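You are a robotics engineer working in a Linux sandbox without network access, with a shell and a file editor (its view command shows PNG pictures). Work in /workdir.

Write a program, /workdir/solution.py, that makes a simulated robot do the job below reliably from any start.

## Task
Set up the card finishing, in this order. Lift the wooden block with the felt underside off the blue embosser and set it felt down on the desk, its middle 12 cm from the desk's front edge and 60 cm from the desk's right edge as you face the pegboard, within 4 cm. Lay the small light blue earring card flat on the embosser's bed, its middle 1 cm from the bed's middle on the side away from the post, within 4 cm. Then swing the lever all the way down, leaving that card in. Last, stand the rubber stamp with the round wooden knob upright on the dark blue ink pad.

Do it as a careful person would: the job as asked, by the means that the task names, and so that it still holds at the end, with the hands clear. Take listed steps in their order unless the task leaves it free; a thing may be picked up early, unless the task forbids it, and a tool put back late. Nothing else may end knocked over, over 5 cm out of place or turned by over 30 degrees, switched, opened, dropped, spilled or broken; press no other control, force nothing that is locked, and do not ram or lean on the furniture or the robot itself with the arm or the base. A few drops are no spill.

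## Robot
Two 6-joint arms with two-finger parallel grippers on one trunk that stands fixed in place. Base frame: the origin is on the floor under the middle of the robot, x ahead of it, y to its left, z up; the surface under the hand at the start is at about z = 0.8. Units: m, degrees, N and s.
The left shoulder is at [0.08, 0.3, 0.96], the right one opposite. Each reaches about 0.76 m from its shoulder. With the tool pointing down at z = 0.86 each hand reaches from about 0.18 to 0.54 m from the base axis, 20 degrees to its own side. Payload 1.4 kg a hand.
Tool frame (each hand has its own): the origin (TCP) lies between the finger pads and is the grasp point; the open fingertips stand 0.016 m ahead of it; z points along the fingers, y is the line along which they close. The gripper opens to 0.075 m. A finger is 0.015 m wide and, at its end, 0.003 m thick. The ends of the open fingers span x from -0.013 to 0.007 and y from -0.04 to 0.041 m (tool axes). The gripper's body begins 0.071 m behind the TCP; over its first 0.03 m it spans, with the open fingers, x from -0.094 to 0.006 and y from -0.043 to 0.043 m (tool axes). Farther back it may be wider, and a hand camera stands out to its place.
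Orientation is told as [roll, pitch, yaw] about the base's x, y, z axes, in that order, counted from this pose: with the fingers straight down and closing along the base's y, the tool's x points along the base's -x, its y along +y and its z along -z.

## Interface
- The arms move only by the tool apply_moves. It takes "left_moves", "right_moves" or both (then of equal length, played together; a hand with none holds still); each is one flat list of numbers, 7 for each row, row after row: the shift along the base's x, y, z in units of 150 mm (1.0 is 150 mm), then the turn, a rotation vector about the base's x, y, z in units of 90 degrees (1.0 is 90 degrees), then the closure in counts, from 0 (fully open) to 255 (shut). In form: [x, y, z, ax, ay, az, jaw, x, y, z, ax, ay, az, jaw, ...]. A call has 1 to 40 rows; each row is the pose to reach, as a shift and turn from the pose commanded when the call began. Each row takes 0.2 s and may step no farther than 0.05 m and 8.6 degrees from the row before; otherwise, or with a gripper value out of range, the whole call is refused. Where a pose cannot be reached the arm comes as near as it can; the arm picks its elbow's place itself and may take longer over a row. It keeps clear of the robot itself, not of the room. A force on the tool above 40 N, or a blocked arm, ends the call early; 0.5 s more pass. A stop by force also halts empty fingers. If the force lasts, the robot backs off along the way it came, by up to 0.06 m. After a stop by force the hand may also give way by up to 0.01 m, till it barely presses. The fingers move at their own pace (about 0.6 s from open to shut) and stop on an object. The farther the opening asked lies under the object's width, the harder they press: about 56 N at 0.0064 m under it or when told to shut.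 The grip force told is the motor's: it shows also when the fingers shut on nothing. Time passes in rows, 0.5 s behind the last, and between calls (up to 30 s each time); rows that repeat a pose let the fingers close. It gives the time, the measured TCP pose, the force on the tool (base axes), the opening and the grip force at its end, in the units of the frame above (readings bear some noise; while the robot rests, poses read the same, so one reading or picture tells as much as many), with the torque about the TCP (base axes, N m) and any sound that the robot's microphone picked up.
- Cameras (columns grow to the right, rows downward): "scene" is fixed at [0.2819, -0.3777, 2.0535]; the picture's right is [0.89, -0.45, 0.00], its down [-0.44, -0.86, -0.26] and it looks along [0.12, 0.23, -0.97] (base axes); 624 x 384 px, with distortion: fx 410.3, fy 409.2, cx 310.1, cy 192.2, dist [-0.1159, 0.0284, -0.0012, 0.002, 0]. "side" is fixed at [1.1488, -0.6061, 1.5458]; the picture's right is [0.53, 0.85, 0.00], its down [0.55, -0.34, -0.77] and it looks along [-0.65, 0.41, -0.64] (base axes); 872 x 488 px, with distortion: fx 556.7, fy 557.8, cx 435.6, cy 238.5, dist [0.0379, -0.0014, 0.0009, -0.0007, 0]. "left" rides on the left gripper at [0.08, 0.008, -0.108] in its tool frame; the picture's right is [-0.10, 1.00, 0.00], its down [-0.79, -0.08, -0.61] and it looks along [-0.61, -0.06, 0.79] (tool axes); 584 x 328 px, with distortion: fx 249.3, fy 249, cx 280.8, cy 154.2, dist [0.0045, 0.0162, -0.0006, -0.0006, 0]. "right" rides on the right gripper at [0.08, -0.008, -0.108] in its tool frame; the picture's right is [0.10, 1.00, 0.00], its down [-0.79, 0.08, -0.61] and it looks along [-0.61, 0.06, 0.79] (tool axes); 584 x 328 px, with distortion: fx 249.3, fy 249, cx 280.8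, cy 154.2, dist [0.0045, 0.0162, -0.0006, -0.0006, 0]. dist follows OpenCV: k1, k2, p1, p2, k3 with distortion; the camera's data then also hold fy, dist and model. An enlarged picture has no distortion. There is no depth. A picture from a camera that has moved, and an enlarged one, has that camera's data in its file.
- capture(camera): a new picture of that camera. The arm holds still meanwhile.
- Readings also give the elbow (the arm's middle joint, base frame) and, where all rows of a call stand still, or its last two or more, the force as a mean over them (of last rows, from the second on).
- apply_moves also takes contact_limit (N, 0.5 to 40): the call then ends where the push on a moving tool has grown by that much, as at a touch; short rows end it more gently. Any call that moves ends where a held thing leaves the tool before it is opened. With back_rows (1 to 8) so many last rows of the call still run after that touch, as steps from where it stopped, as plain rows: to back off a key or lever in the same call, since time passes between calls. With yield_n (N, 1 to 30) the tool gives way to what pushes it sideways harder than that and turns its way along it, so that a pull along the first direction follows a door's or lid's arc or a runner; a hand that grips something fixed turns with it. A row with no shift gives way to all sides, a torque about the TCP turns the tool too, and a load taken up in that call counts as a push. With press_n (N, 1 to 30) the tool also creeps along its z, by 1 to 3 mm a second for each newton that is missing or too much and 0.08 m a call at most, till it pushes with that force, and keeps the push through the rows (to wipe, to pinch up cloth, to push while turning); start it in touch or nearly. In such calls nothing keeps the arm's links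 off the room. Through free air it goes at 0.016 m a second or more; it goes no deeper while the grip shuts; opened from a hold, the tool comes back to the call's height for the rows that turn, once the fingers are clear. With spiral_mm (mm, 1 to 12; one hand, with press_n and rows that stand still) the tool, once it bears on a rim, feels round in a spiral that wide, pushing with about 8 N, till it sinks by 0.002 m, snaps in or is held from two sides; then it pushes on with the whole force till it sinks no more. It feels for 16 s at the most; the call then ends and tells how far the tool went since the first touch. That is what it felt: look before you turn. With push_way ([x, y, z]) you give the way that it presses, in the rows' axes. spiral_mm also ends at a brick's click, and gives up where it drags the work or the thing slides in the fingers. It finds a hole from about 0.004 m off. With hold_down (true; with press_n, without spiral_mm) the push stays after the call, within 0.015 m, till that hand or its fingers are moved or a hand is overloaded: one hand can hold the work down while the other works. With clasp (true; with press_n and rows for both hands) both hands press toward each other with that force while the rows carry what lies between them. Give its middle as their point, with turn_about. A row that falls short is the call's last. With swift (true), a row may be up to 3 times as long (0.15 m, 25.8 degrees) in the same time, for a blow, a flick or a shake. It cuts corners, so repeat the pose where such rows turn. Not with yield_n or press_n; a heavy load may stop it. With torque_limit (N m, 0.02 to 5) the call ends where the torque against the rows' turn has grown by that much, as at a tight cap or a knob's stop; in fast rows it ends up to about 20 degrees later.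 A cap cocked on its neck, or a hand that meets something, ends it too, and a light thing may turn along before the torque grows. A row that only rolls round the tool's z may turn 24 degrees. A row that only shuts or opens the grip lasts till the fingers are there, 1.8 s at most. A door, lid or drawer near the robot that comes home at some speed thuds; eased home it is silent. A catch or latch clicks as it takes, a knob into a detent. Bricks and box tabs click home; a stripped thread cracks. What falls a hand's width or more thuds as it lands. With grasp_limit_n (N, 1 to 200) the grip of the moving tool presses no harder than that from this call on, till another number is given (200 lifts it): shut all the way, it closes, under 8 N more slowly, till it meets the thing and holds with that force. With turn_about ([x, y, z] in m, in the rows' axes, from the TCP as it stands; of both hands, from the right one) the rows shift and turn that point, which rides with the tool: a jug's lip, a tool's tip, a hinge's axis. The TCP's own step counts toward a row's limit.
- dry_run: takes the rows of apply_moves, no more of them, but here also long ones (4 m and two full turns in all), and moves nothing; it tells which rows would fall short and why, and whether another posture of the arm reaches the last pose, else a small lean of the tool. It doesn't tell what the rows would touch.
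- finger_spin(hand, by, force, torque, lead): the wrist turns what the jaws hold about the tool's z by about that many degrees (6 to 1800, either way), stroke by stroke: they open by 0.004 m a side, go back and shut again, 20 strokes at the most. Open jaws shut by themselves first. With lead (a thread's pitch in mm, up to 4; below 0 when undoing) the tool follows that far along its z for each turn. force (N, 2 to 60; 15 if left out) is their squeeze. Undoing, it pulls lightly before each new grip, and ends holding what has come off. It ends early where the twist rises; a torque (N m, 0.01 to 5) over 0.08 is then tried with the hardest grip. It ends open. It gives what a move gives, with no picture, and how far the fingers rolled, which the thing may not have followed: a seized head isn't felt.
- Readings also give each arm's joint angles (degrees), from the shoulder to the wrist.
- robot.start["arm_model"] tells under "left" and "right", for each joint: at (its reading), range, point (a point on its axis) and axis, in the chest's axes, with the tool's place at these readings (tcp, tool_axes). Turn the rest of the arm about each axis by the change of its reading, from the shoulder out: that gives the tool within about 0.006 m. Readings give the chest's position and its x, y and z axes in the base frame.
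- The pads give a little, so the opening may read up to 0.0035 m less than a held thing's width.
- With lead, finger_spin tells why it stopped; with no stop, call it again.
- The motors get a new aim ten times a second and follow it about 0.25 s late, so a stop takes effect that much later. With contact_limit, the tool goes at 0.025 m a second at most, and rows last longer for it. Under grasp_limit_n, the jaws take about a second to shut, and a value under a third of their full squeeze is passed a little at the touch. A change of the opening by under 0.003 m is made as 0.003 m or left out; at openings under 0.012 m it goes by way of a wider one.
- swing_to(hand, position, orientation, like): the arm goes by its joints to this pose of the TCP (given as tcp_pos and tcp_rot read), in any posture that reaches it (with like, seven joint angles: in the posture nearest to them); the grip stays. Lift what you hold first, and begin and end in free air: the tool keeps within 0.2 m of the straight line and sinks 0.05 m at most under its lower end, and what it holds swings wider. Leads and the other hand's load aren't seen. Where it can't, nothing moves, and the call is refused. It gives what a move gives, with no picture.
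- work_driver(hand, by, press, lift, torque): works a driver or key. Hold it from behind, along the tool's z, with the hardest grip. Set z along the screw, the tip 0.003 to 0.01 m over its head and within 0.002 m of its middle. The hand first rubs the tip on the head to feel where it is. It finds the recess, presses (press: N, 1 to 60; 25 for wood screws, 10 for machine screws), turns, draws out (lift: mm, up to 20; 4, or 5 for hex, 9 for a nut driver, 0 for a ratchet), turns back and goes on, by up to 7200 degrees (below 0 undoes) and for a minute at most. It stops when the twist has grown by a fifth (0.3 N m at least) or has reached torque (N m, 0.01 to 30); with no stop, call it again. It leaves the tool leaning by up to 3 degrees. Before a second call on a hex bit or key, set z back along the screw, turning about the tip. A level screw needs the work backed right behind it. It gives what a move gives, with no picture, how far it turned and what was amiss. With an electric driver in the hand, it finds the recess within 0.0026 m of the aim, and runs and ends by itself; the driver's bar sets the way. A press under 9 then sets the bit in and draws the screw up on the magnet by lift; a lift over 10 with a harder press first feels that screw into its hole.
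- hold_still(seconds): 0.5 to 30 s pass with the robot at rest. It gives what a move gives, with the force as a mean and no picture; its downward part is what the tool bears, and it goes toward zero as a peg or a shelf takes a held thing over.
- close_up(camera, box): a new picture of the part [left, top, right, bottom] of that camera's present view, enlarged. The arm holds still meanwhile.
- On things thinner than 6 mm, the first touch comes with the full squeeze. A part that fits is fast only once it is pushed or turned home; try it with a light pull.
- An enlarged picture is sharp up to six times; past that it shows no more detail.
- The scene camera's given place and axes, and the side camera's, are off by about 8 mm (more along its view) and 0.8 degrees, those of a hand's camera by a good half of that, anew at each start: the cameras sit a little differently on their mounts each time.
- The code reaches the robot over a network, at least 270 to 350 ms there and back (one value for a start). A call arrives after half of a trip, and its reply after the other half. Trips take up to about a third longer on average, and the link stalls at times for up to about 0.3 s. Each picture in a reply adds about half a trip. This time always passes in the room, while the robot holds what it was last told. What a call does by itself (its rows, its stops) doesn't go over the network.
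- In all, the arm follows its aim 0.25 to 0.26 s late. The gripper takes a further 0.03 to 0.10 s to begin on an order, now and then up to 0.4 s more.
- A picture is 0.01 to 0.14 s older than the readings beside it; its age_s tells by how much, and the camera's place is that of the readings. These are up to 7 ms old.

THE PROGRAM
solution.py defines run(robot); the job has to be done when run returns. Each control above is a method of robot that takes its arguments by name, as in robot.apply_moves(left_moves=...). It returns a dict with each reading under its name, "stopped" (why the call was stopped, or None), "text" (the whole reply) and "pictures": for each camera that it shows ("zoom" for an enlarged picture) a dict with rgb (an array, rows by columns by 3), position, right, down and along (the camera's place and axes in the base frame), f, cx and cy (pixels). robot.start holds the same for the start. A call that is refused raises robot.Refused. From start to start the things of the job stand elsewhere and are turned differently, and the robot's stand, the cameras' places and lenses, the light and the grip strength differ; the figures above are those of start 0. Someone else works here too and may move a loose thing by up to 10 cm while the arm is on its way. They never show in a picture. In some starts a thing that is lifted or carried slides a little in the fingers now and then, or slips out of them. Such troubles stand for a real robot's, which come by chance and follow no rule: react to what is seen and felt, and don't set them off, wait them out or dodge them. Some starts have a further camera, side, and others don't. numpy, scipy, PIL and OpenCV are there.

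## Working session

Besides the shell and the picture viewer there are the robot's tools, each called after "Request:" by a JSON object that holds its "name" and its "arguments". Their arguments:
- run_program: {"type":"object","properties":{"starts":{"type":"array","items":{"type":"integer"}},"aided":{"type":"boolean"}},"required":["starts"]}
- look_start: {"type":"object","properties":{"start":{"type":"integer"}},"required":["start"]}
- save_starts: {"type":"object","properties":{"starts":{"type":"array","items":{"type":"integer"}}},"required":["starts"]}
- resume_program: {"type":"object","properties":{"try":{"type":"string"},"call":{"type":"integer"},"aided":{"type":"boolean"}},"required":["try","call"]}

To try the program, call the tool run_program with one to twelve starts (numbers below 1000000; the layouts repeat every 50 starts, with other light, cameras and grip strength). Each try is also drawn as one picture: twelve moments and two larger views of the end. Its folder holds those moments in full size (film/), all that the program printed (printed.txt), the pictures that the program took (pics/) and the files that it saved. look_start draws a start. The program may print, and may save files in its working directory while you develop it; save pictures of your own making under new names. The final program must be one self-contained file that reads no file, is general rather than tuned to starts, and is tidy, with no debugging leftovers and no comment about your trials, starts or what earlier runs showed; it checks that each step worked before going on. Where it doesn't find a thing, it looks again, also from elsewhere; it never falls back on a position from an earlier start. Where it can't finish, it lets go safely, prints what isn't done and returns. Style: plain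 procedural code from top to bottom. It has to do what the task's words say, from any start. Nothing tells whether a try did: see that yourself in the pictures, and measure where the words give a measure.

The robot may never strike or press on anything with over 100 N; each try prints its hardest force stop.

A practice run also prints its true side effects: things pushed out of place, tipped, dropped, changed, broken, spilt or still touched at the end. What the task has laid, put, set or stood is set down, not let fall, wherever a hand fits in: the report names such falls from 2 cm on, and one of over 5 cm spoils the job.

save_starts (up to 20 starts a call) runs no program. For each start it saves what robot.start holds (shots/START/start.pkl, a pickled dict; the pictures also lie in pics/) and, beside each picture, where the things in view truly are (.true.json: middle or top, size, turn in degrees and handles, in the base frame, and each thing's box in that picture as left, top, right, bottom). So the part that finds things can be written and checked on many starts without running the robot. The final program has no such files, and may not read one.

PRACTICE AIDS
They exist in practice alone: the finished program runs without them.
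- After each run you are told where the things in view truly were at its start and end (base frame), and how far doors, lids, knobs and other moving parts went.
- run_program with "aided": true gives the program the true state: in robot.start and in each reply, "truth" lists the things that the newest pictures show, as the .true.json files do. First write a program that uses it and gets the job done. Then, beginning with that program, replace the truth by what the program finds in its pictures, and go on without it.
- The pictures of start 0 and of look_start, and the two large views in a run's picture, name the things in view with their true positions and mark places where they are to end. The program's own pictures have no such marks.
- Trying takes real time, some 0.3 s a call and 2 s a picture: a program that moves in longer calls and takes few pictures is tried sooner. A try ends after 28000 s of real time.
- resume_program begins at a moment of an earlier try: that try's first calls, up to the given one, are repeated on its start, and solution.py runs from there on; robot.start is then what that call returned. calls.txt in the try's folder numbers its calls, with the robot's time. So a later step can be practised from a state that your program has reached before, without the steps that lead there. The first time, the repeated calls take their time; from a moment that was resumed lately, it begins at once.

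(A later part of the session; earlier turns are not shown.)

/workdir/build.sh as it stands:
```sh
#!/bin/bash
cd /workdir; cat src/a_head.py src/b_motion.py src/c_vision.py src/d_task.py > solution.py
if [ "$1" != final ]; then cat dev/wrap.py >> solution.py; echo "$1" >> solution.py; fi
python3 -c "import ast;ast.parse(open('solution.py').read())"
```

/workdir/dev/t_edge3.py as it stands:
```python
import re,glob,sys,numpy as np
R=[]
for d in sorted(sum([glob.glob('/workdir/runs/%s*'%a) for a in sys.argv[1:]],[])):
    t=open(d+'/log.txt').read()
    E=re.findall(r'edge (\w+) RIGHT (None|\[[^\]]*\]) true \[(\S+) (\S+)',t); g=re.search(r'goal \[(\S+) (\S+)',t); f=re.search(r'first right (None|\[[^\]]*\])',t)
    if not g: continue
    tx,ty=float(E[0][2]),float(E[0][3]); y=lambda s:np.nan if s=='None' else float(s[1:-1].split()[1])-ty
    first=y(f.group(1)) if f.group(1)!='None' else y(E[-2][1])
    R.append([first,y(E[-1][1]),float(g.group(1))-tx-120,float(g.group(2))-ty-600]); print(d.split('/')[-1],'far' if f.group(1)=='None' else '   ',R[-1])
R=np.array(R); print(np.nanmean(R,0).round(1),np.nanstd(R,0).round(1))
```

Request:
{"name": "run_program", "arguments": {"starts": [177,178,179,180,181,182,183,184,185,186], "aided": true}}

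```text
start 177: the program ran to its end; ended at 480 s after 201 calls; force stops 0; side effects: none; picture: runs/062_start177/film.png
truly, at the start (base frame, m): felt wiping block middle [0.445, -0.095, 0.829], turned -90.0 degrees; desk front top [0.38, -0.1, 0.8], turned -90.0 degrees; earring card middle [0.509, -0.219, 0.8], turned -158.0 degrees; embosser bed top [0.46, -0.05, 0.812], turned -90.0 degrees; embosser lever middle [0.484, -0.05, 0.88], turned to -0.0 degrees (shut 0.0, open 45.0); rubber stamp middle [0.403, 0.127, 0.839], turned 45.0 degrees; ink pad middle [0.297, 0.137, 0.807], turned -131.0 degrees; blue jar lid middle [0.565, 0.265, 0.867], turned -90.0 degrees; white jar lid middle [0.565, 0.34, 0.867], turned -90.0 degrees; blue bead jar middle [0.565, 0.265, 0.835], turned -90.0 degrees; white bead jar middle [0.565, 0.34, 0.835], turned -90.0 degrees; red jar lid middle [0.565, 0.19, 0.867], turned -90.0 degrees; red bead jar middle [0.565, 0.19, 0.835], turned -90.0 degrees; bangle middle [0.57, 0.43, 0.803], turned -90.0 degrees; card embosser middle [0.465, -0.05, 0.821], turned -90.0 degrees; wide shallow drawer middle [0.443, -0.089, 0.698], slid to 0.0 (shut 0.0, open 0.36)
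truly, at the end (base frame, m): felt wiping block middle [0.357, -0.297, 0.817], turned -120.0 degrees; desk front top [0.38, -0.1, 0.8], turned -90.0 degrees; earring card middle [0.448, -0.047, 0.812], turned -116.0 degrees; embosser bed top [0.46, -0.05, 0.812], turned -90.0 degrees; embosser lever middle [0.484, -0.05, 0.88], turned to -0.0 degrees (shut 0.0, open 45.0); rubber stamp middle [0.297, 0.134, 0.854], turned 45.0 degrees; ink pad middle [0.297, 0.137, 0.807], turned -131.0 degrees
truly, parts that move: embosser lever turns from 0 (shut) to 45 (open) degrees: -0 at the start, -0 to 43.6 on the way, -0 at the end; wide shallow drawer slides from 0 (shut) to 360 (open) mm: 0 at the start, 0 to 0 on the way, 0 at the end; tare key slides from 0 (shut) to 2 (open) mm: -0 at the start, -0 to -0 on the way, -0 at the end; right top drawer slides from 0 (shut) to 360 (open) mm: 0 at the start, 0 to 0 on the way, 0 at the end; counter plus key slides from 0 (shut) to 2 (open) mm: -0 at the start, -0 to -0 on the way, -0 at the end; mirror head turns from 0 (shut) to 35 (open) degrees: 0 at the start, 0 to 0 on the way, 0 at the end; right middle drawer slides from 0 (shut) to 360 (open) mm: 0 at the start, 0 to 0 on the way, 0 at the end; counter zero key slides from 0 (shut) to 2 (open) mm: -0 at the start, -0 to -0 on the way, -0 at the end
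All done.

start 178: the program ran to its end; ended at 495 s after 201 calls; force stops 0; side effects: none; picture: runs/062_start178/film.png
truly, at the start (base frame, m): felt wiping block middle [0.495, -0.045, 0.829], turned -90.0 degrees; desk front top [0.43, -0.05, 0.8], turned -90.0 degrees; earring card middle [0.317, -0.117, 0.8], turned 64.0 degrees; embosser bed top [0.51, 0.0, 0.812], turned -90.0 degrees; embosser lever middle [0.534, 0.0, 0.88], turned to -0.0 degrees (shut 0.0, open 45.0); rubber stamp middle [0.489, 0.135, 0.839], turned 29.0 degrees; ink pad middle [0.33, 0.144, 0.807], turned 105.0 degrees; blue jar lid middle [0.615, 0.315, 0.867], turned -90.0 degrees; blue bead jar middle [0.615, 0.315, 0.835], turned -90.0 degrees; red jar lid middle [0.615, 0.24, 0.867], turned -90.0 degrees; red bead jar middle [0.615, 0.24, 0.835], turned -90.0 degrees; white jar lid middle [0.615, 0.39, 0.867], turned -90.0 degrees; white bead jar middle [0.615, 0.39, 0.835], turned -90.0 degrees; bangle middle [0.62, 0.48, 0.803], turned -90.0 degrees; index card middle [0.615, -0.52, 0.801], turned -90.0 degrees; card embosser middle [0.515, 0.0, 0.821], turned -90.0 degrees
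truly, at the end (base frame, m): felt wiping block middle [0.411, -0.25, 0.817], turned -90.0 degrees; desk front top [0.43, -0.05, 0.8], turned -90.0 degrees; earring card middle [0.501, 0.002, 0.812], turned 99.0 degrees; embosser bed top [0.51, 0.0, 0.812], turned -90.0 degrees; embosser lever middle [0.534, 0.0, 0.88], turned to -0.0 degrees (shut 0.0, open 45.0); rubber stamp middle [0.327, 0.148, 0.854], turned 102.0 degrees; ink pad middle [0.33, 0.144, 0.807], turned 105.0 degrees
truly, parts that move: embosser lever turns from 0 (shut) to 45 (open) degrees: -0 at the start, -0 to 43.7 on the way, -0 at the end; wide shallow drawer slides from 0 (shut) to 360 (open) mm: 0 at the start, 0 to 0 on the way, 0 at the end; tare key slides from 0 (shut) to 2 (open) mm: -0 at the start, -0 to -0 on the way, -0 at the end; mirror light key slides from 0 (shut) to 2 (open) mm: -0 at the start, -0 to -0 on the way, -0 at the end; mirror head turns from 0 (shut) to 35 (open) degrees: 0 at the start, 0 to 0 on the way, 0 at the end; right top drawer slides from 0 (shut) to 360 (open) mm: 0 at the start, 0 to 0 on the way, 0 at the end; right middle drawer slides from 0 (shut) to 360 (open) mm: 0 at the start, 0 to 0 on the way, 0 at the end; counter zero key slides from 0 (shut) to 2 (open) mm: -0 at the start, -0 to -0 on the way, -0 at the end
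All done.

start 179: the program ran to its end; ended at 545 s after 212 calls; force stops 0; side effects: none; picture: runs/062_start179/film.png
truly, at the start (base frame, m): felt wiping block middle [0.545, -0.045, 0.829], turned -90.0 degrees; desk front top [0.48, -0.05, 0.8], turned -90.0 degrees; earring card middle [0.398, -0.146, 0.8], turned 69.0 degrees; embosser bed top [0.56, 0.0, 0.812], turned -90.0 degrees; embosser lever middle [0.584, 0.0, 0.88], turned to -0.0 degrees (shut 0.0, open 45.0); rubber stamp middle [0.542, 0.282, 0.839], turned 16.0 degrees; ink pad middle [0.402, 0.045, 0.807], turned -97.0 degrees; blue jar lid middle [0.665, 0.315, 0.867], turned -90.0 degrees; blue bead jar middle [0.665, 0.315, 0.835], turned -90.0 degrees; red jar lid middle [0.665, 0.24, 0.867], turned -90.0 degrees; red bead jar middle [0.665, 0.24, 0.835], turned -90.0 degrees; white jar lid middle [0.665, 0.39, 0.867], turned -90.0 degrees; white bead jar middle [0.665, 0.39, 0.835], turned -90.0 degrees; bangle middle [0.67, 0.48, 0.803], turned -90.0 degrees; card embosser middle [0.565, 0.0, 0.821], turned -90.0 degrees; wide shallow drawer middle [0.543, -0.039, 0.698], slid to 0.0 (shut 0.0, open 0.36)
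truly, at the end (base frame, m): felt wiping block middle [0.456, -0.261, 0.817], turned -90.0 degrees; desk front top [0.48, -0.05, 0.8], turned -90.0 degrees; earring card middle [0.549, 0.004, 0.812], turned 82.0 degrees; embosser bed top [0.56, 0.0, 0.812], turned -90.0 degrees; embosser lever middle [0.584, 0.0, 0.88], turned to -0.0 degrees (shut 0.0, open 45.0); rubber stamp middle [0.401, 0.045, 0.854], turned 84.0 degrees; ink pad middle [0.402, 0.045, 0.807], turned -97.0 degrees
truly, parts that move: embosser lever turns from 0 (shut) to 45 (open) degrees: -0 at the start, -0 to 43.8 on the way, -0 at the end; wide shallow drawer slides from 0 (shut) to 360 (open) mm: 0 at the start, 0 to 0 on the way, 0 at the end; right top drawer slides from 0 (shut) to 360 (open) mm: 0 at the start, 0 to 0 on the way, 0 at the end; tare key slides from 0 (shut) to 2 (open) mm: -0 at the start, -0 to -0 on the way, -0 at the end; mirror light key slides from 0 (shut) to 2 (open) mm: -0 at the start, -0 to -0 on the way, -0 at the end; mirror head turns from 0 (shut) to 35 (open) degrees: 0 at the start, 0 to 0 on the way, 0 at the end; right middle drawer slides from 0 (shut) to 360 (open) mm: 0 at the start, 0 to 0 on the way, 0 at the end; counter zero key slides from 0 (shut) to 2 (open) mm: -0 at the start, -0 to -0 on the way, -0 at the end
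All done.

start 180: the program ran to its end; ended at 507 s after 219 calls; force stops 0; side effects: none; picture: runs/062_start180/film.png
truly, at the start (base frame, m): felt wiping block middle [0.495, -0.095, 0.829], turned -90.0 degrees; desk front top [0.43, -0.1, 0.8], turned -90.0 degrees; earring card middle [0.473, -0.183, 0.8], turned 63.0 degrees; embosser bed top [0.51, -0.05, 0.812], turned -90.0 degrees; embosser lever middle [0.534, -0.05, 0.88], turned to -0.0 degrees (shut 0.0, open 45.0); rubber stamp middle [0.431, 0.222, 0.839], turned -69.0 degrees; ink pad middle [0.465, 0.106, 0.807], turned 48.0 degrees; white jar lid middle [0.615, 0.34, 0.867], turned -90.0 degrees; blue jar lid middle [0.615, 0.265, 0.867], turned -90.0 degrees; white bead jar middle [0.615, 0.34, 0.835], turned -90.0 degrees; blue bead jar middle [0.615, 0.265, 0.835], turned -90.0 degrees; red jar lid middle [0.615, 0.19, 0.867], turned -90.0 degrees; red bead jar middle [0.615, 0.19, 0.835], turned -90.0 degrees; bangle middle [0.62, 0.43, 0.803], turned -90.0 degrees; card embosser middle [0.515, -0.05, 0.821], turned -90.0 degrees; wide shallow drawer middle [0.493, -0.089, 0.698], slid to 0.0 (shut 0.0, open 0.36)
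truly, at the end (base frame, m): felt wiping block middle [0.421, -0.294, 0.817], turned -91.0 degrees; desk front top [0.43, -0.1, 0.8], turned -90.0 degrees; earring card middle [0.511, -0.048, 0.812], turned 78.0 degrees; embosser bed top [0.51, -0.05, 0.812], turned -90.0 degrees; embosser lever middle [0.534, -0.05, 0.88], turned to -0.0 degrees (shut 0.0, open 45.0); rubber stamp middle [0.464, 0.108, 0.854], turned -128.0 degrees; ink pad middle [0.465, 0.106, 0.807], turned 48.0 degrees
truly, parts that move: embosser lever turns from 0 (shut) to 45 (open) degrees: -0 at the start, -0 to 43.2 on the way, -0 at the end; wide shallow drawer slides from 0 (shut) to 360 (open) mm: 0 at the start, 0 to 0 on the way, 0 at the end; right top drawer slides from 0 (shut) to 360 (open) mm: 0 at the start, 0 to 0 on the way, 0 at the end; tare key slides from 0 (shut) to 2 (open) mm: -0 at the start, -0 to -0 on the way, -0 at the end; mirror light key slides from 0 (shut) to 2 (open) mm: -0 at the start, -0 to -0 on the way, -0 at the end; mirror head turns from 0 (shut) to 35 (open) degrees: 0 at the start, 0 to 0 on the way, 0 at the end; right middle drawer slides from 0 (shut) to 360 (open) mm: 0 at the start, 0 to 0 on the way, 0 at the end; counter plus key slides from 0 (shut) to 2 (open) mm: -0 at the start, -0 to -0 on the way, -0 at the end
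All done.

start 181: the program ran to its end; ended at 522 s after 215 calls; force stops 0; side effects: none; picture: runs/062_start181/film.png
truly, at the start (base frame, m): felt wiping block middle [0.495, -0.095, 0.829], turned -90.0 degrees; desk front top [0.43, -0.1, 0.8], turned -90.0 degrees; earring card middle [0.405, -0.071, 0.8], turned 88.0 degrees; embosser bed top [0.51, -0.05, 0.812], turned -90.0 degrees; embosser lever middle [0.534, -0.05, 0.88], turned to -0.0 degrees (shut 0.0, open 45.0); rubber stamp middle [0.414, 0.08, 0.839], turned 156.0 degrees; ink pad middle [0.416, 0.212, 0.807], turned -7.0 degrees; blue jar lid middle [0.615, 0.265, 0.867], turned -90.0 degrees; white jar lid middle [0.615, 0.34, 0.867], turned -90.0 degrees; blue bead jar middle [0.615, 0.265, 0.835], turned -90.0 degrees; white bead jar middle [0.615, 0.34, 0.835], turned -90.0 degrees; red jar lid middle [0.615, 0.19, 0.867], turned -90.0 degrees; red bead jar middle [0.615, 0.19, 0.835], turned -90.0 degrees; bangle middle [0.62, 0.43, 0.803], turned -90.0 degrees; card embosser middle [0.515, -0.05, 0.821], turned -90.0 degrees; wide shallow drawer middle [0.493, -0.089, 0.698], slid to 0.0 (shut 0.0, open 0.36)
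truly, at the end (base frame, m): felt wiping block middle [0.408, -0.299, 0.817], turned -91.0 degrees; desk front top [0.43, -0.1, 0.8], turned -90.0 degrees; earring card middle [0.51, -0.052, 0.812], turned 114.0 degrees; embosser bed top [0.51, -0.05, 0.812], turned -90.0 degrees; embosser lever middle [0.534, -0.05, 0.88], turned to -0.0 degrees (shut 0.0, open 45.0); rubber stamp middle [0.416, 0.214, 0.854], turned 175.0 degrees; ink pad middle [0.416, 0.212, 0.807], turned -7.0 degrees
truly, parts that move: embosser lever turns from 0 (shut) to 45 (open) degrees: -0 at the start, -0 to 43.1 on the way, -0 at the end; wide shallow drawer slides from 0 (shut) to 360 (open) mm: 0 at the start, 0 to 0 on the way, 0 at the end; right top drawer slides from 0 (shut) to 360 (open) mm: 0 at the start, 0 to 0 on the way, 0 at the end; tare key slides from 0 (shut) to 2 (open) mm: -0 at the start, -0 to -0 on the way, -0 at the end; mirror head turns from 0 (shut) to 35 (open) degrees: 0 at the start, 0 to 0 on the way, 0 at the end; right middle drawer slides from 0 (shut) to 360 (open) mm: 0 at the start, 0 to 0 on the way, 0 at the end; counter plus key slides from 0 (shut) to 2 (open) mm: -0 at the start, -0 to -0 on the way, -0 at the end; counter zero key slides from 0 (shut) to 2 (open) mm: -0 at the start, -0 to -0 on the way, -0 at the end
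All done.

start 182: the program ran to its end; ended at 537 s after 209 calls; force stops 0; side effects: none; picture: runs/062_start182/film.png
truly, at the start (base frame, m): felt wiping block middle [0.545, -0.045, 0.829], turned -90.0 degrees; desk front top [0.48, -0.05, 0.8], turned -90.0 degrees; earring card middle [0.45, -0.014, 0.8], turned -44.0 degrees; embosser bed top [0.56, 0.0, 0.812], turned -90.0 degrees; embosser lever middle [0.584, 0.0, 0.88], turned to -0.0 degrees (shut 0.0, open 45.0); rubber stamp middle [0.539, 0.123, 0.839], turned -179.0 degrees; ink pad middle [0.46, 0.232, 0.807], turned 129.0 degrees; blue jar lid middle [0.665, 0.315, 0.867], turned -90.0 degrees; blue bead jar middle [0.665, 0.315, 0.835], turned -90.0 degrees; red jar lid middle [0.665, 0.24, 0.867], turned -90.0 degrees; red bead jar middle [0.665, 0.24, 0.835], turned -90.0 degrees; white jar lid middle [0.665, 0.39, 0.867], turned -90.0 degrees; white bead jar middle [0.665, 0.39, 0.835], turned -90.0 degrees; bangle middle [0.67, 0.48, 0.803], turned -90.0 degrees; wide shallow drawer middle [0.543, -0.039, 0.698], slid to 0.0 (shut 0.0, open 0.36); card embosser middle [0.565, 0.0, 0.821], turned -90.0 degrees
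truly, at the end (base frame, m): felt wiping block middle [0.465, -0.251, 0.817], turned -90.0 degrees; desk front top [0.48, -0.05, 0.8], turned -90.0 degrees; earring card middle [0.552, 0.004, 0.812], turned -22.0 degrees; embosser bed top [0.56, 0.0, 0.812], turned -90.0 degrees; embosser lever middle [0.584, 0.0, 0.88], turned to -0.0 degrees (shut 0.0, open 45.0); rubber stamp middle [0.453, 0.232, 0.854], turned 128.0 degrees; ink pad middle [0.46, 0.232, 0.807], turned 129.0 degrees
truly, parts that move: embosser lever turns from 0 (shut) to 45 (open) degrees: -0 at the start, -0 to 43.9 on the way, -0 at the end; wide shallow drawer slides from 0 (shut) to 360 (open) mm: 0 at the start, 0 to 0 on the way, 0 at the end; right top drawer slides from 0 (shut) to 360 (open) mm: 0 at the start, 0 to 0 on the way, 0 at the end; tare key slides from 0 (shut) to 2 (open) mm: -0 at the start, -0 to -0 on the way, -0 at the end; mirror light key slides from 0 (shut) to 2 (open) mm: -0 at the start, -0 to -0 on the way, -0 at the end; mirror head turns from 0 (shut) to 35 (open) degrees: 0 at the start, 0 to 0 on the way, 0 at the end; right middle drawer slides from 0 (shut) to 360 (open) mm: 0 at the start, 0 to 0 on the way, 0 at the end; counter plus key slides from 0 (shut) to 2 (open) mm: -0 at the start, -0 to -0 on the way, -0 at the end
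All done.

start 183: the program ran to its end; ended at 546 s after 230 calls; force stops 0; side effects: none; picture: runs/062_start183/film.png
truly, at the start (base frame, m): felt wiping block middle [0.495, -0.045, 0.829], turned -90.0 degrees; desk front top [0.43, -0.05, 0.8], turned -90.0 degrees; earring card middle [0.51, -0.13, 0.8], turned 93.0 degrees; embosser bed top [0.51, 0.0, 0.812], turned -90.0 degrees; embosser lever middle [0.534, 0.0, 0.88], turned to -0.0 degrees (shut 0.0, open 45.0); rubber stamp middle [0.539, 0.125, 0.839], turned 6.0 degrees; ink pad middle [0.409, 0.211, 0.807], turned -113.0 degrees; blue jar lid middle [0.615, 0.315, 0.867], turned -90.0 degrees; red jar lid middle [0.615, 0.24, 0.867], turned -90.0 degrees; blue bead jar middle [0.615, 0.315, 0.835], turned -90.0 degrees; red bead jar middle [0.615, 0.24, 0.835], turned -90.0 degrees; white jar lid middle [0.615, 0.39, 0.867], turned -90.0 degrees; white bead jar middle [0.615, 0.39, 0.835], turned -90.0 degrees; bangle middle [0.62, 0.48, 0.803], turned -90.0 degrees; index card middle [0.615, -0.52, 0.801], turned -90.0 degrees; card embosser middle [0.515, 0.0, 0.821], turned -90.0 degrees
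truly, at the end (base frame, m): felt wiping block middle [0.413, -0.248, 0.817], turned -90.0 degrees; desk front top [0.43, -0.05, 0.8], turned -90.0 degrees; earring card middle [0.501, 0.001, 0.812], turned 125.0 degrees; embosser bed top [0.51, 0.0, 0.812], turned -90.0 degrees; embosser lever middle [0.534, 0.0, 0.88], turned to -0.0 degrees (shut 0.0, open 45.0); rubber stamp middle [0.41, 0.21, 0.854], turned 67.0 degrees; ink pad middle [0.409, 0.211, 0.807], turned -113.0 degrees
truly, parts that move: embosser lever turns from 0 (shut) to 45 (open) degrees: -0 at the start, -0 to 43.5 on the way, -0 at the end; wide shallow drawer slides from 0 (shut) to 360 (open) mm: 0 at the start, 0 to 0 on the way, 0 at the end; right top drawer slides from 0 (shut) to 360 (open) mm: 0 at the start, 0 to 0 on the way, 0 at the end; tare key slides from 0 (shut) to 2 (open) mm: -0 at the start, -0 to -0 on the way, -0 at the end; mirror head turns from 0 (shut) to 35 (open) degrees: 0 at the start, 0 to 0 on the way, 0 at the end; right middle drawer slides from 0 (shut) to 360 (open) mm: 0 at the start, 0 to 0 on the way, 0 at the end; counter plus key slides from 0 (shut) to 2 (open) mm: -0 at the start, -0 to -0 on the way, -0 at the end; counter zero key slides from 0 (shut) to 2 (open) mm: -0 at the start, -0 to -0 on the way, -0 at the end
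get_card_ready: no sight of the card
All done.

start 184: the program ran to its end; ended at 489 s after 198 calls; force stops 0; side effects: none; picture: runs/062_start184/film.png
truly, at the start (base frame, m): felt wiping block middle [0.495, -0.045, 0.829], turned -90.0 degrees; desk front top [0.43, -0.05, 0.8], turned -90.0 degrees; earring card middle [0.459, -0.163, 0.8], turned -77.0 degrees; embosser bed top [0.51, 0.0, 0.812], turned -90.0 degrees; embosser lever middle [0.534, 0.0, 0.88], turned to -0.0 degrees (shut 0.0, open 45.0); rubber stamp middle [0.51, 0.192, 0.839], turned 110.0 degrees; ink pad middle [0.401, 0.271, 0.807], turned 25.0 degrees; blue jar lid middle [0.615, 0.315, 0.867], turned -90.0 degrees; blue bead jar middle [0.615, 0.315, 0.835], turned -90.0 degrees; red jar lid middle [0.615, 0.24, 0.867], turned -90.0 degrees; red bead jar middle [0.615, 0.24, 0.835], turned -90.0 degrees; white jar lid middle [0.615, 0.39, 0.867], turned -90.0 degrees; white bead jar middle [0.615, 0.39, 0.835], turned -90.0 degrees; bangle middle [0.62, 0.48, 0.803], turned -90.0 degrees; index card middle [0.615, -0.52, 0.801], turned -90.0 degrees; card embosser middle [0.515, 0.0, 0.821], turned -90.0 degrees
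truly, at the end (base frame, m): felt wiping block middle [0.402, -0.25, 0.817], turned -90.0 degrees; desk front top [0.43, -0.05, 0.8], turned -90.0 degrees; earring card middle [0.49, 0.001, 0.812], turned -45.0 degrees; embosser bed top [0.51, 0.0, 0.812], turned -90.0 degrees; embosser lever middle [0.534, 0.0, 0.88], turned to -0.0 degrees (shut 0.0, open 45.0); rubber stamp middle [0.401, 0.271, 0.854], turned 24.0 degrees; ink pad middle [0.401, 0.271, 0.807], turned 25.0 degrees
truly, parts that move: embosser lever turns from 0 (shut) to 45 (open) degrees: -0 at the start, -0 to 43.9 on the way, -0 at the end; wide shallow drawer slides from 0 (shut) to 360 (open) mm: 0 at the start, 0 to 0 on the way, 0 at the end; right top drawer slides from 0 (shut) to 360 (open) mm: 0 at the start, 0 to 0 on the way, 0 at the end; mirror light key slides from 0 (shut) to 2 (open) mm: -0 at the start, -0 to -0 on the way, -0 at the end; mirror head turns from 0 (shut) to 35 (open) degrees: 0 at the start, 0 to 0 on the way, 0 at the end; tare key slides from 0 (shut) to 2 (open) mm: -0 at the start, -0 to -0 on the way, -0 at the end; counter plus key slides from 0 (shut) to 2 (open) mm: -0 at the start, -0 to -0 on the way, -0 at the end; right middle drawer slides from 0 (shut) to 360 (open) mm: 0 at the start, 0 to 0 on the way, 0 at the end
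All done.

start 185: the program ran to its end; ended at 590 s after 247 calls; force stops 0; side effects: none; picture: runs/062_start185/film.png
truly, at the start (base frame, m): felt wiping block middle [0.545, 0.005, 0.829], turned -90.0 degrees; desk front top [0.48, 0.0, 0.8], turned -90.0 degrees; earring card middle [0.605, -0.11, 0.8], turned -74.0 degrees; embosser bed top [0.56, 0.05, 0.812], turned -90.0 degrees; embosser lever middle [0.584, 0.05, 0.88], turned to -0.0 degrees (shut 0.0, open 45.0); rubber stamp middle [0.514, 0.169, 0.839], turned 45.0 degrees; ink pad middle [0.386, 0.275, 0.807], turned -44.0 degrees; red jar lid middle [0.665, 0.29, 0.867], turned -90.0 degrees; red bead jar middle [0.665, 0.29, 0.835], turned -90.0 degrees; blue jar lid middle [0.665, 0.365, 0.867], turned -90.0 degrees; blue bead jar middle [0.665, 0.365, 0.835], turned -90.0 degrees; white jar lid middle [0.665, 0.44, 0.867], turned -90.0 degrees; white bead jar middle [0.665, 0.44, 0.835], turned -90.0 degrees; card embosser middle [0.565, 0.05, 0.821], turned -90.0 degrees; index card middle [0.665, -0.47, 0.801], turned -90.0 degrees; bangle middle [0.67, 0.53, 0.803], turned -90.0 degrees
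truly, at the end (base frame, m): felt wiping block middle [0.45, -0.203, 0.817], turned -90.0 degrees; desk front top [0.48, 0.0, 0.8], turned -90.0 degrees; earring card middle [0.545, 0.053, 0.812], turned -48.0 degrees; embosser bed top [0.56, 0.05, 0.812], turned -90.0 degrees; embosser lever middle [0.584, 0.05, 0.88], turned to -0.0 degrees (shut 0.0, open 45.0); rubber stamp middle [0.383, 0.275, 0.854], turned 134.0 degrees; ink pad middle [0.386, 0.275, 0.807], turned -44.0 degrees
truly, parts that move: embosser lever turns from 0 (shut) to 45 (open) degrees: -0 at the start, -0 to 43.7 on the way, -0 at the end; right top drawer slides from 0 (shut) to 360 (open) mm: 0 at the start, 0 to 0 on the way, 0 at the end; wide shallow drawer slides from 0 (shut) to 360 (open) mm: 0 at the start, 0 to 0 on the way, 0 at the end; mirror light key slides from 0 (shut) to 2 (open) mm: -0 at the start, -0 to -0 on the way, -0 at the end; mirror head turns from 0 (shut) to 35 (open) degrees: 0 at the start, 0 to 0 on the way, 0 at the end; right middle drawer slides from 0 (shut) to 360 (open) mm: 0 at the start, 0 to 0 on the way, 0 at the end; tare key slides from 0 (shut) to 2 (open) mm: -0 at the start, -0 to -0 on the way, -0 at the end; counter plus key slides from 0 (shut) to 2 (open) mm: -0 at the start, -0 to -0 on the way, -0 at the end
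All done.

start 186: the program ran to its end; ended at 556 s after 247 calls; force stops 0; side effects: none; picture: runs/062_start186/film.png
truly, at the start (base frame, m): felt wiping block middle [0.445, -0.045, 0.829], turned -90.0 degrees; desk front top [0.38, -0.05, 0.8], turned -90.0 degrees; earring card middle [0.329, -0.152, 0.8], turned -24.0 degrees; embosser bed top [0.46, 0.0, 0.812], turned -90.0 degrees; embosser lever middle [0.484, 0.0, 0.88], turned to -0.0 degrees (shut 0.0, open 45.0); rubber stamp middle [0.396, 0.169, 0.839], turned -91.0 degrees; ink pad middle [0.314, 0.123, 0.807], turned 110.0 degrees; blue jar lid middle [0.565, 0.315, 0.867], turned -90.0 degrees; blue bead jar middle [0.565, 0.315, 0.835], turned -90.0 degrees; red jar lid middle [0.565, 0.24, 0.867], turned -90.0 degrees; red bead jar middle [0.565, 0.24, 0.835], turned -90.0 degrees; white jar lid middle [0.565, 0.39, 0.867], turned -90.0 degrees; white bead jar middle [0.565, 0.39, 0.835], turned -90.0 degrees; bangle middle [0.57, 0.48, 0.803], turned -90.0 degrees; index card middle [0.565, -0.52, 0.801], turned -90.0 degrees; resin pendant middle [0.68, 0.295, 0.803], turned 0.0 degrees
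truly, at the end (base frame, m): felt wiping block middle [0.369, -0.253, 0.817], turned -90.0 degrees; desk front top [0.38, -0.05, 0.8], turned -90.0 degrees; earring card middle [0.456, 0.002, 0.812], turned 13.0 degrees; embosser bed top [0.46, 0.0, 0.812], turned -90.0 degrees; embosser lever middle [0.484, 0.0, 0.88], turned to -0.0 degrees (shut 0.0, open 45.0); rubber stamp middle [0.308, 0.122, 0.854], turned -74.0 degrees; ink pad middle [0.314, 0.123, 0.807], turned 110.0 degrees; right top drawer middle [0.44, -0.625, 0.672], slid to 0.0 (shut 0.0, open 0.36)
truly, parts that move: embosser lever turns from 0 (shut) to 45 (open) degrees: -0 at the start, -0 to 43.7 on the way, -0 at the end; wide shallow drawer slides from 0 (shut) to 360 (open) mm: 0 at the start, 0 to 0 on the way, 0 at the end; right top drawer slides from 0 (shut) to 360 (open) mm: 0 at the start, 0 to 0 on the way, 0 at the end; tare key slides from 0 (shut) to 2 (open) mm: -0 at the start, -0 to -0 on the way, -0 at the end; counter plus key slides from 0 (shut) to 2 (open) mm: -0 at the start, -0 to -0 on the way, -0 at the end; mirror light key slides from 0 (shut) to 2 (open) mm: -0 at the start, -0 to -0 on the way, -0 at the end; mirror head turns from 0 (shut) to 35 (open) degrees: 0 at the start, 0 to 0 on the way, 0 at the end; right middle drawer slides from 0 (shut) to 360 (open) mm: 0 at the start, 0 to 0 on the way, 0 at the end
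All done.
```

```bash
cd /workdir && python3 dev/acc.py 062; python3 dev/t_edge3.py 062
```

```text
062_start177  block [-3 3]    goal est [-5 -1]   seen off [0 14]    | card [-2 3]    emb [0 0]    lev 43.6 | stamp [2 2]     dyaw -4 z 854 t 478
062_start178  block [1 0]     goal est [2 -3]    seen off [-1 8]    | card [1 2]     emb [0 0]    lev 43.7 | stamp [5 2]     dyaw -3 z 854 t 492
062_start179  block [-4 -11]  goal est [-3 -13]  seen off [-5 -4]   | card [-1 4]    emb [0 0]    lev 43.8 | stamp [0 -1]    dyaw 1 z 854 t 541
062_start180  block [11 6]    goal est [7 -2]    seen off [17 17]   | card [11 2]    emb [0 0]    lev 43.2 | stamp [1 2]     dyaw 4 z 854 t 504
062_start181  block [-2 1]    goal est [-2 -3]   seen off [6 16]    | card [10 -2]   emb [0 0]    lev 43.1 | stamp [-0 2]    dyaw 2 z 854 t 519
062_start182  block [5 -1]    goal est [5 -6]    seen off [12 16]   | card [2 4]     emb [0 0]    lev 43.9 | stamp [4 5]     dyaw -1 z 854 t 534
062_start183  block [3 2]     goal est [0 -2]    seen off [9 16]    | card [1 1]     emb [0 0]    lev 43.5 | stamp [1 1]     dyaw 0 z 854 t 543
062_start184  block [-8 0]    goal est [-1 3]    seen off [-1 -3]   | card [-10 1]   emb [0 0]    lev 43.9 | stamp [0 0]     dyaw -1 z 854 t 486
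062_start185  block [-10 -3]  goal est [-8 0]    seen off [-4 13]   | card [-5 3]    emb [0 0]    lev 43.7 | stamp [-2 -2]   dyaw -2 z 854 t 587
062_start186  block [9 -3]    goal est [5 -12]   seen off [5 23]    | card [6 2]     emb [0 0]    lev 43.7 | stamp [1 6]     dyaw -4 z 854 t 554
062_start177     [7.0, -13.0, -5.0, -1.0]
062_start178     [5.0, -15.0, 2.0, -3.0]
062_start179     [-18.0, -6.0, -3.0, -13.0]
062_start180     [15.0, -26.0, 7.0, -2.0]
062_start181     [13.0, -28.0, -2.0, -3.0]
062_start182     [2.0, -17.0, 5.0, -6.0]
062_start183     [6.0, -14.0, 0.0, -2.0]
062_start184     [0.0, 8.0, -1.0, 3.0]
062_start185     [10.0, -14.0, -8.0, 0.0]
062_start186     [5.0, -37.0, 5.0, -12.0]
[  4.5 -16.2   0.   -3.9] [ 8.7 11.7  4.5  4.8]
```

```bash
cd /workdir && ./build.sh "$(cat dev/topple.txt)"
```

```text
(no output)
```

Request:
{"name": "run_program", "arguments": {"starts": [187,188,189,200,201,202], "aided": true}}

```text
start 187: the program ran to its end; ended at 235 s after 114 calls; force stops 0; side effects: none; picture: runs/063_start187/film.png
truly, at the start (base frame, m): felt wiping block middle [0.495, -0.045, 0.829], turned -90.0 degrees; desk front top [0.43, -0.05, 0.8], turned -90.0 degrees; earring card middle [0.4, -0.073, 0.8], turned 130.0 degrees; embosser bed top [0.51, 0.0, 0.812], turned -90.0 degrees; embosser lever middle [0.534, 0.0, 0.88], turned to -0.0 degrees (shut 0.0, open 45.0); rubber stamp middle [0.396, 0.238, 0.839], turned 119.0 degrees; ink pad middle [0.362, 0.134, 0.807], turned -23.0 degrees; blue jar lid middle [0.615, 0.315, 0.867], turned -90.0 degrees; blue bead jar middle [0.615, 0.315, 0.835], turned -90.0 degrees; red jar lid middle [0.615, 0.24, 0.867], turned -90.0 degrees; red bead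 jar middle [0.615, 0.24, 0.835], turned -90.0 degrees; white jar lid middle [0.615, 0.39, 0.867], turned -90.0 degrees; white bead jar middle [0.615, 0.39, 0.835], turned -90.0 degrees; bangle middle [0.62, 0.48, 0.803], turned -90.0 degrees; index card middle [0.615, -0.52, 0.801], turned -90.0 degrees; card embosser middle [0.515, 0.0, 0.821], turned -90.0 degrees
truly, at the end (base frame, m): felt wiping block middle [0.495, -0.045, 0.829], turned -90.0 degrees; desk front top [0.43, -0.05, 0.8], turned -90.0 degrees; earring card middle [0.4, -0.073, 0.8], turned 130.0 degrees; embosser bed top [0.51, 0.0, 0.812], turned -90.0 degrees; embosser lever middle [0.534, 0.0, 0.88], turned to -0.0 degrees (shut 0.0, open 45.0); rubber stamp middle [0.396, 0.238, 0.839], turned 119.0 degrees; ink pad middle [0.362, 0.134, 0.807], turned -23.0 degrees
truly, parts that move: embosser lever turns from 0 (shut) to 45 (open) degrees: -0 at the start, -0 to -0 on the way, -0 at the end; wide shallow drawer slides from 0 (shut) to 360 (open) mm: 0 at the start, 0 to 0 on the way, 0 at the end; right top drawer slides from 0 (shut) to 360 (open) mm: 0 at the start, 0 to 0 on the way, 0 at the end; tare key slides from 0 (shut) to 2 (open) mm: -0 at the start, -0 to -0 on the way, -0 at the end; right middle drawer slides from 0 (shut) to 360 (open) mm: 0 at the start, 0 to 0 on the way, 0 at the end; mirror head turns from 0 (shut) to 35 (open) degrees: 0 at the start, 0 to 0 on the way, 0 at the end
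stand_stamp: no sight of the stamp
stand_stamp: no sight of the stamp
stand_stamp: no sight of the stamp
stand_stamp: no sight of the stamp
stand_stamp: no sight of the stamp
stand_stamp: no sight of the stamp
stand_stamp: no sight of the stamp
False

start 188: the program ran to its end; ended at 273 s after 108 calls; force stops 0; side effects: none; picture: runs/063_start188/film.png
truly, at the start (base frame, m): felt wiping block middle [0.495, 0.005, 0.829], turned -90.0 degrees; desk front top [0.43, 0.0, 0.8], turned -90.0 degrees; earring card middle [0.352, -0.099, 0.8], turned -56.0 degrees; embosser bed top [0.51, 0.05, 0.812], turned -90.0 degrees; embosser lever middle [0.534, 0.05, 0.88], turned to -0.0 degrees (shut 0.0, open 45.0); rubber stamp middle [0.533, 0.345, 0.839], turned -18.0 degrees; ink pad middle [0.378, 0.108, 0.807], turned 43.0 degrees; red jar lid middle [0.615, 0.29, 0.867], turned -90.0 degrees; red bead jar middle [0.615, 0.29, 0.835], turned -90.0 degrees; blue jar lid middle [0.615, 0.365, 0.867], turned -90.0 degrees; blue bead jar middle [0.615, 0.365, 0.835], turned -90.0 degrees; white jar lid middle [0.615, 0.44, 0.867], turned -90.0 degrees; white bead jar middle [0.615, 0.44, 0.835], turned -90.0 degrees; index card middle [0.615, -0.47, 0.801], turned -90.0 degrees; card embosser middle [0.515, 0.05, 0.821], turned -90.0 degrees; bangle middle [0.62, 0.53, 0.803], turned -90.0 degrees
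truly, at the end (base frame, m): felt wiping block middle [0.495, 0.005, 0.829], turned -90.0 degrees; desk front top [0.43, 0.0, 0.8], turned -90.0 degrees; earring card middle [0.352, -0.099, 0.8], turned -56.0 degrees; embosser bed top [0.51, 0.05, 0.812], turned -90.0 degrees; embosser lever middle [0.534, 0.05, 0.88], turned to -0.0 degrees (shut 0.0, open 45.0); rubber stamp middle [0.379, 0.106, 0.854], turned 43.0 degrees; ink pad middle [0.378, 0.108, 0.807], turned 43.0 degrees
truly, parts that move: embosser lever turns from 0 (shut) to 45 (open) degrees: -0 at the start, -0 to -0 on the way, -0 at the end; right top drawer slides from 0 (shut) to 360 (open) mm: 0 at the start, 0 to 0 on the way, 0 at the end; wide shallow drawer slides from 0 (shut) to 360 (open) mm: 0 at the start, 0 to 0 on the way, 0 at the end; counter plus key slides from 0 (shut) to 2 (open) mm: -0 at the start, -0 to -0 on the way, -0 at the end; mirror light key slides from 0 (shut) to 2 (open) mm: -0 at the start, -0 to -0 on the way, -0 at the end; mirror head turns from 0 (shut) to 35 (open) degrees: 0 at the start, 0 to 0 on the way, 0 at the end; right middle drawer slides from 0 (shut) to 360 (open) mm: 0 at the start, 0 to 0 on the way, 0 at the end
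stand_stamp: the held thing left the tool (test)
stand_stamp: the arm fell short of a pose
True

start 189: the program ran to its end; ended at 221 s after 89 calls; force stops 0; side effects: none; picture: runs/063_start189/film.png
truly, at the start (base frame, m): felt wiping block middle [0.445, 0.005, 0.829], turned -90.0 degrees; desk front top [0.38, 0.0, 0.8], turned -90.0 degrees; earring card middle [0.43, -0.162, 0.8], turned -78.0 degrees; embosser bed top [0.46, 0.05, 0.812], turned -90.0 degrees; embosser lever middle [0.484, 0.05, 0.88], turned to -0.0 degrees (shut 0.0, open 45.0); rubber stamp middle [0.487, 0.353, 0.839], turned -133.0 degrees; ink pad middle [0.468, 0.235, 0.807], turned 138.0 degrees; red jar lid middle [0.565, 0.29, 0.867], turned -90.0 degrees; red bead jar middle [0.565, 0.29, 0.835], turned -90.0 degrees; blue jar lid middle [0.565, 0.365, 0.867], turned -90.0 degrees; blue bead jar middle [0.565, 0.365, 0.835], turned -90.0 degrees; white jar lid middle [0.565, 0.44, 0.867], turned -90.0 degrees; white bead jar middle [0.565, 0.44, 0.835], turned -90.0 degrees; index card middle [0.565, -0.47, 0.801], turned -90.0 degrees; card embosser middle [0.465, 0.05, 0.821], turned -90.0 degrees; resin pendant middle [0.68, 0.29, 0.803], turned 0.0 degrees
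truly, at the end (base frame, m): felt wiping block middle [0.445, 0.005, 0.829], turned -90.0 degrees; desk front top [0.38, 0.0, 0.8], turned -90.0 degrees; earring card middle [0.43, -0.162, 0.8], turned -78.0 degrees; embosser bed top [0.46, 0.05, 0.812], turned -90.0 degrees; embosser lever middle [0.484, 0.05, 0.88], turned to -0.0 degrees (shut 0.0, open 45.0); rubber stamp middle [0.467, 0.236, 0.854], turned 140.0 degrees; ink pad middle [0.468, 0.235, 0.807], turned 138.0 degrees
truly, parts that move: embosser lever turns from 0 (shut) to 45 (open) degrees: -0 at the start, -0 to -0 on the way, -0 at the end; counter plus key slides from 0 (shut) to 2 (open) mm: -0 at the start, -0 to -0 on the way, -0 at the end; tare key slides from 0 (shut) to 2 (open) mm: -0 at the start, -0 to -0 on the way, -0 at the end; counter zero key slides from 0 (shut) to 2 (open) mm: -0 at the start, -0 to -0 on the way, -0 at the end; wide shallow drawer slides from 0 (shut) to 360 (open) mm: 0 at the start, 0 to 0 on the way, 0 at the end; mirror head turns from 0 (shut) to 35 (open) degrees: 0 at the start, 0 to 0 on the way, 0 at the end; right top drawer slides from 0 (shut) to 360 (open) mm: 0 at the start, 0 to 0 on the way, 0 at the end; right middle drawer slides from 0 (shut) to 360 (open) mm: 0 at the start, 0 to 0 on the way, 0 at the end
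stand_stamp: the held thing left the tool (test)
True

start 200: the program ran to its end; ended at 167 s after 71 calls; force stops 0; side effects: none; picture: runs/063_start200/film.png
truly, at the start (base frame, m): felt wiping block middle [0.545, -0.045, 0.829], turned -90.0 degrees; desk front top [0.48, -0.05, 0.8], turned -90.0 degrees; earring card middle [0.431, -0.15, 0.8], turned -35.0 degrees; embosser bed top [0.56, 0.0, 0.812], turned -90.0 degrees; embosser lever middle [0.584, 0.0, 0.88], turned to -0.0 degrees (shut 0.0, open 45.0); rubber stamp middle [0.478, 0.204, 0.839], turned 108.0 degrees; ink pad middle [0.38, 0.093, 0.807], turned 147.0 degrees; blue jar lid middle [0.665, 0.315, 0.867], turned -90.0 degrees; blue bead jar middle [0.665, 0.315, 0.835], turned -90.0 degrees; red jar lid middle [0.665, 0.24, 0.867], turned -90.0 degrees; red bead jar middle [0.665, 0.24, 0.835], turned -90.0 degrees; white jar lid middle [0.665, 0.39, 0.867], turned -90.0 degrees; white bead jar middle [0.665, 0.39, 0.835], turned -90.0 degrees; bangle middle [0.67, 0.48, 0.803], turned -90.0 degrees; left top drawer middle [0.541, 0.546, 0.672], slid to 0.0 (shut 0.0, open 0.36); wide shallow drawer middle [0.543, -0.039, 0.698], slid to 0.0 (shut 0.0, open 0.36)
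truly, at the end (base frame, m): felt wiping block middle [0.545, -0.045, 0.829], turned -90.0 degrees; desk front top [0.48, -0.05, 0.8], turned -90.0 degrees; earring card middle [0.431, -0.15, 0.8], turned -35.0 degrees; embosser bed top [0.56, 0.0, 0.812], turned -90.0 degrees; embosser lever middle [0.584, 0.0, 0.88], turned to -0.0 degrees (shut 0.0, open 45.0); rubber stamp middle [0.378, 0.093, 0.854], turned 146.0 degrees; ink pad middle [0.38, 0.093, 0.807], turned 147.0 degrees
truly, parts that move: embosser lever turns from 0 (shut) to 45 (open) degrees: -0 at the start, -0 to -0 on the way, -0 at the end; left top drawer slides from 0 (shut) to 360 (open) mm: 0 at the start, 0 to 0 on the way, 0 at the end; wide shallow drawer slides from 0 (shut) to 360 (open) mm: 0 at the start, 0 to 0 on the way, 0 at the end; right top drawer slides from 0 (shut) to 360 (open) mm: 0 at the start, 0 to 0 on the way, 0 at the end; tare key slides from 0 (shut) to 2 (open) mm: -0 at the start, -0 to -0 on the way, -0 at the end; mirror light key slides from 0 (shut) to 2 (open) mm: -0 at the start, -0 to -0 on the way, -0 at the end; mirror head turns from 0 (shut) to 35 (open) degrees: 0 at the start, 0 to 0 on the way, 0 at the end
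stand_stamp: the held thing left the tool (test)
True

start 201: the program ran to its end; ended at 218 s after 88 calls; force stops 0; side effects: none; picture: runs/063_start201/film.png
truly, at the start (base frame, m): felt wiping block middle [0.495, -0.045, 0.829], turned -90.0 degrees; desk front top [0.43, -0.05, 0.8], turned -90.0 degrees; earring card middle [0.378, -0.147, 0.8], turned 137.0 degrees; embosser bed top [0.51, 0.0, 0.812], turned -90.0 degrees; embosser lever middle [0.534, 0.0, 0.88], turned to -0.0 degrees (shut 0.0, open 45.0); rubber stamp middle [0.538, 0.29, 0.839], turned 129.0 degrees; ink pad middle [0.371, 0.124, 0.807], turned -175.0 degrees; blue jar lid middle [0.615, 0.315, 0.867], turned -90.0 degrees; blue bead jar middle [0.615, 0.315, 0.835], turned -90.0 degrees; red jar lid middle [0.615, 0.24, 0.867], turned -90.0 degrees; red bead jar middle [0.615, 0.24, 0.835], turned -90.0 degrees; white jar lid middle [0.615, 0.39, 0.867], turned -90.0 degrees; white bead jar middle [0.615, 0.39, 0.835], turned -90.0 degrees; bangle middle [0.62, 0.48, 0.803], turned -90.0 degrees; index card middle [0.615, -0.52, 0.801], turned -90.0 degrees; card embosser middle [0.515, 0.0, 0.821], turned -90.0 degrees
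truly, at the end (base frame, m): felt wiping block middle [0.495, -0.045, 0.829], turned -90.0 degrees; desk front top [0.43, -0.05, 0.8], turned -90.0 degrees; earring card middle [0.378, -0.147, 0.8], turned 137.0 degrees; embosser bed top [0.51, 0.0, 0.812], turned -90.0 degrees; embosser lever middle [0.534, 0.0, 0.88], turned to -0.0 degrees (shut 0.0, open 45.0); rubber stamp middle [0.37, 0.12, 0.854], turned -172.0 degrees; ink pad middle [0.371, 0.124, 0.807], turned -175.0 degrees
truly, parts that move: embosser lever turns from 0 (shut) to 45 (open) degrees: -0 at the start, -0 to -0 on the way, -0 at the end; wide shallow drawer slides from 0 (shut) to 360 (open) mm: 0 at the start, 0 to 0 on the way, 0 at the end; right top drawer slides from 0 (shut) to 360 (open) mm: 0 at the start, 0 to 0 on the way, 0 at the end; tare key slides from 0 (shut) to 2 (open) mm: -0 at the start, -0 to -0 on the way, -0 at the end; mirror light key slides from 0 (shut) to 2 (open) mm: -0 at the start, -0 to -0 on the way, -0 at the end; mirror head turns from 0 (shut) to 35 (open) degrees: 0 at the start, 0 to 0 on the way, 0 at the end; right middle drawer slides from 0 (shut) to 360 (open) mm: 0 at the start, 0 to 0 on the way, 0 at the end
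stand_stamp: the held thing left the tool (test)
True

start 202: the program ran to its end; ended at 267 s after 110 calls; force stops 0; side effects: none; picture: runs/063_start202/film.png
truly, at the start (base frame, m): felt wiping block middle [0.495, 0.005, 0.829], turned -90.0 degrees; desk front top [0.43, 0.0, 0.8], turned -90.0 degrees; earring card middle [0.526, -0.074, 0.8], turned -78.0 degrees; embosser bed top [0.51, 0.05, 0.812], turned -90.0 degrees; embosser lever middle [0.534, 0.05, 0.88], turned to -0.0 degrees (shut 0.0, open 45.0); rubber stamp middle [0.54, 0.294, 0.839], turned 84.0 degrees; ink pad middle [0.372, 0.134, 0.807], turned -87.0 degrees; red jar lid middle [0.615, 0.29, 0.867], turned -90.0 degrees; red bead jar middle [0.615, 0.29, 0.835], turned -90.0 degrees; blue jar lid middle [0.615, 0.365, 0.867], turned -90.0 degrees; blue bead jar middle [0.615, 0.365, 0.835], turned -90.0 degrees; white jar lid middle [0.615, 0.44, 0.867], turned -90.0 degrees; white bead jar middle [0.615, 0.44, 0.835], turned -90.0 degrees; index card middle [0.615, -0.47, 0.801], turned -90.0 degrees; card embosser middle [0.515, 0.05, 0.821], turned -90.0 degrees; bangle middle [0.62, 0.53, 0.803], turned -90.0 degrees
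truly, at the end (base frame, m): felt wiping block middle [0.495, 0.005, 0.829], turned -90.0 degrees; desk front top [0.43, 0.0, 0.8], turned -90.0 degrees; earring card middle [0.526, -0.074, 0.8], turned -78.0 degrees; embosser bed top [0.51, 0.05, 0.812], turned -90.0 degrees; embosser lever middle [0.534, 0.05, 0.88], turned to -0.0 degrees (shut 0.0, open 45.0); rubber stamp middle [0.366, 0.137, 0.854], turned -88.0 degrees; ink pad middle [0.369, 0.135, 0.807], turned -87.0 degrees
truly, parts that move: embosser lever turns from 0 (shut) to 45 (open) degrees: -0 at the start, -0 to -0 on the way, -0 at the end; wide shallow drawer slides from 0 (shut) to 360 (open) mm: 0 at the start, 0 to 0 on the way, 0 at the end; counter plus key slides from 0 (shut) to 2 (open) mm: -0 at the start, -0 to -0 on the way, -0 at the end; right top drawer slides from 0 (shut) to 360 (open) mm: 0 at the start, 0 to 0 on the way, 0 at the end; mirror light key slides from 0 (shut) to 2 (open) mm: -0 at the start, -0 to -0 on the way, -0 at the end; mirror head turns from 0 (shut) to 35 (open) degrees: 0 at the start, 0 to 0 on the way, 0 at the end
stand_stamp: the held thing left the tool (test)
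True
```

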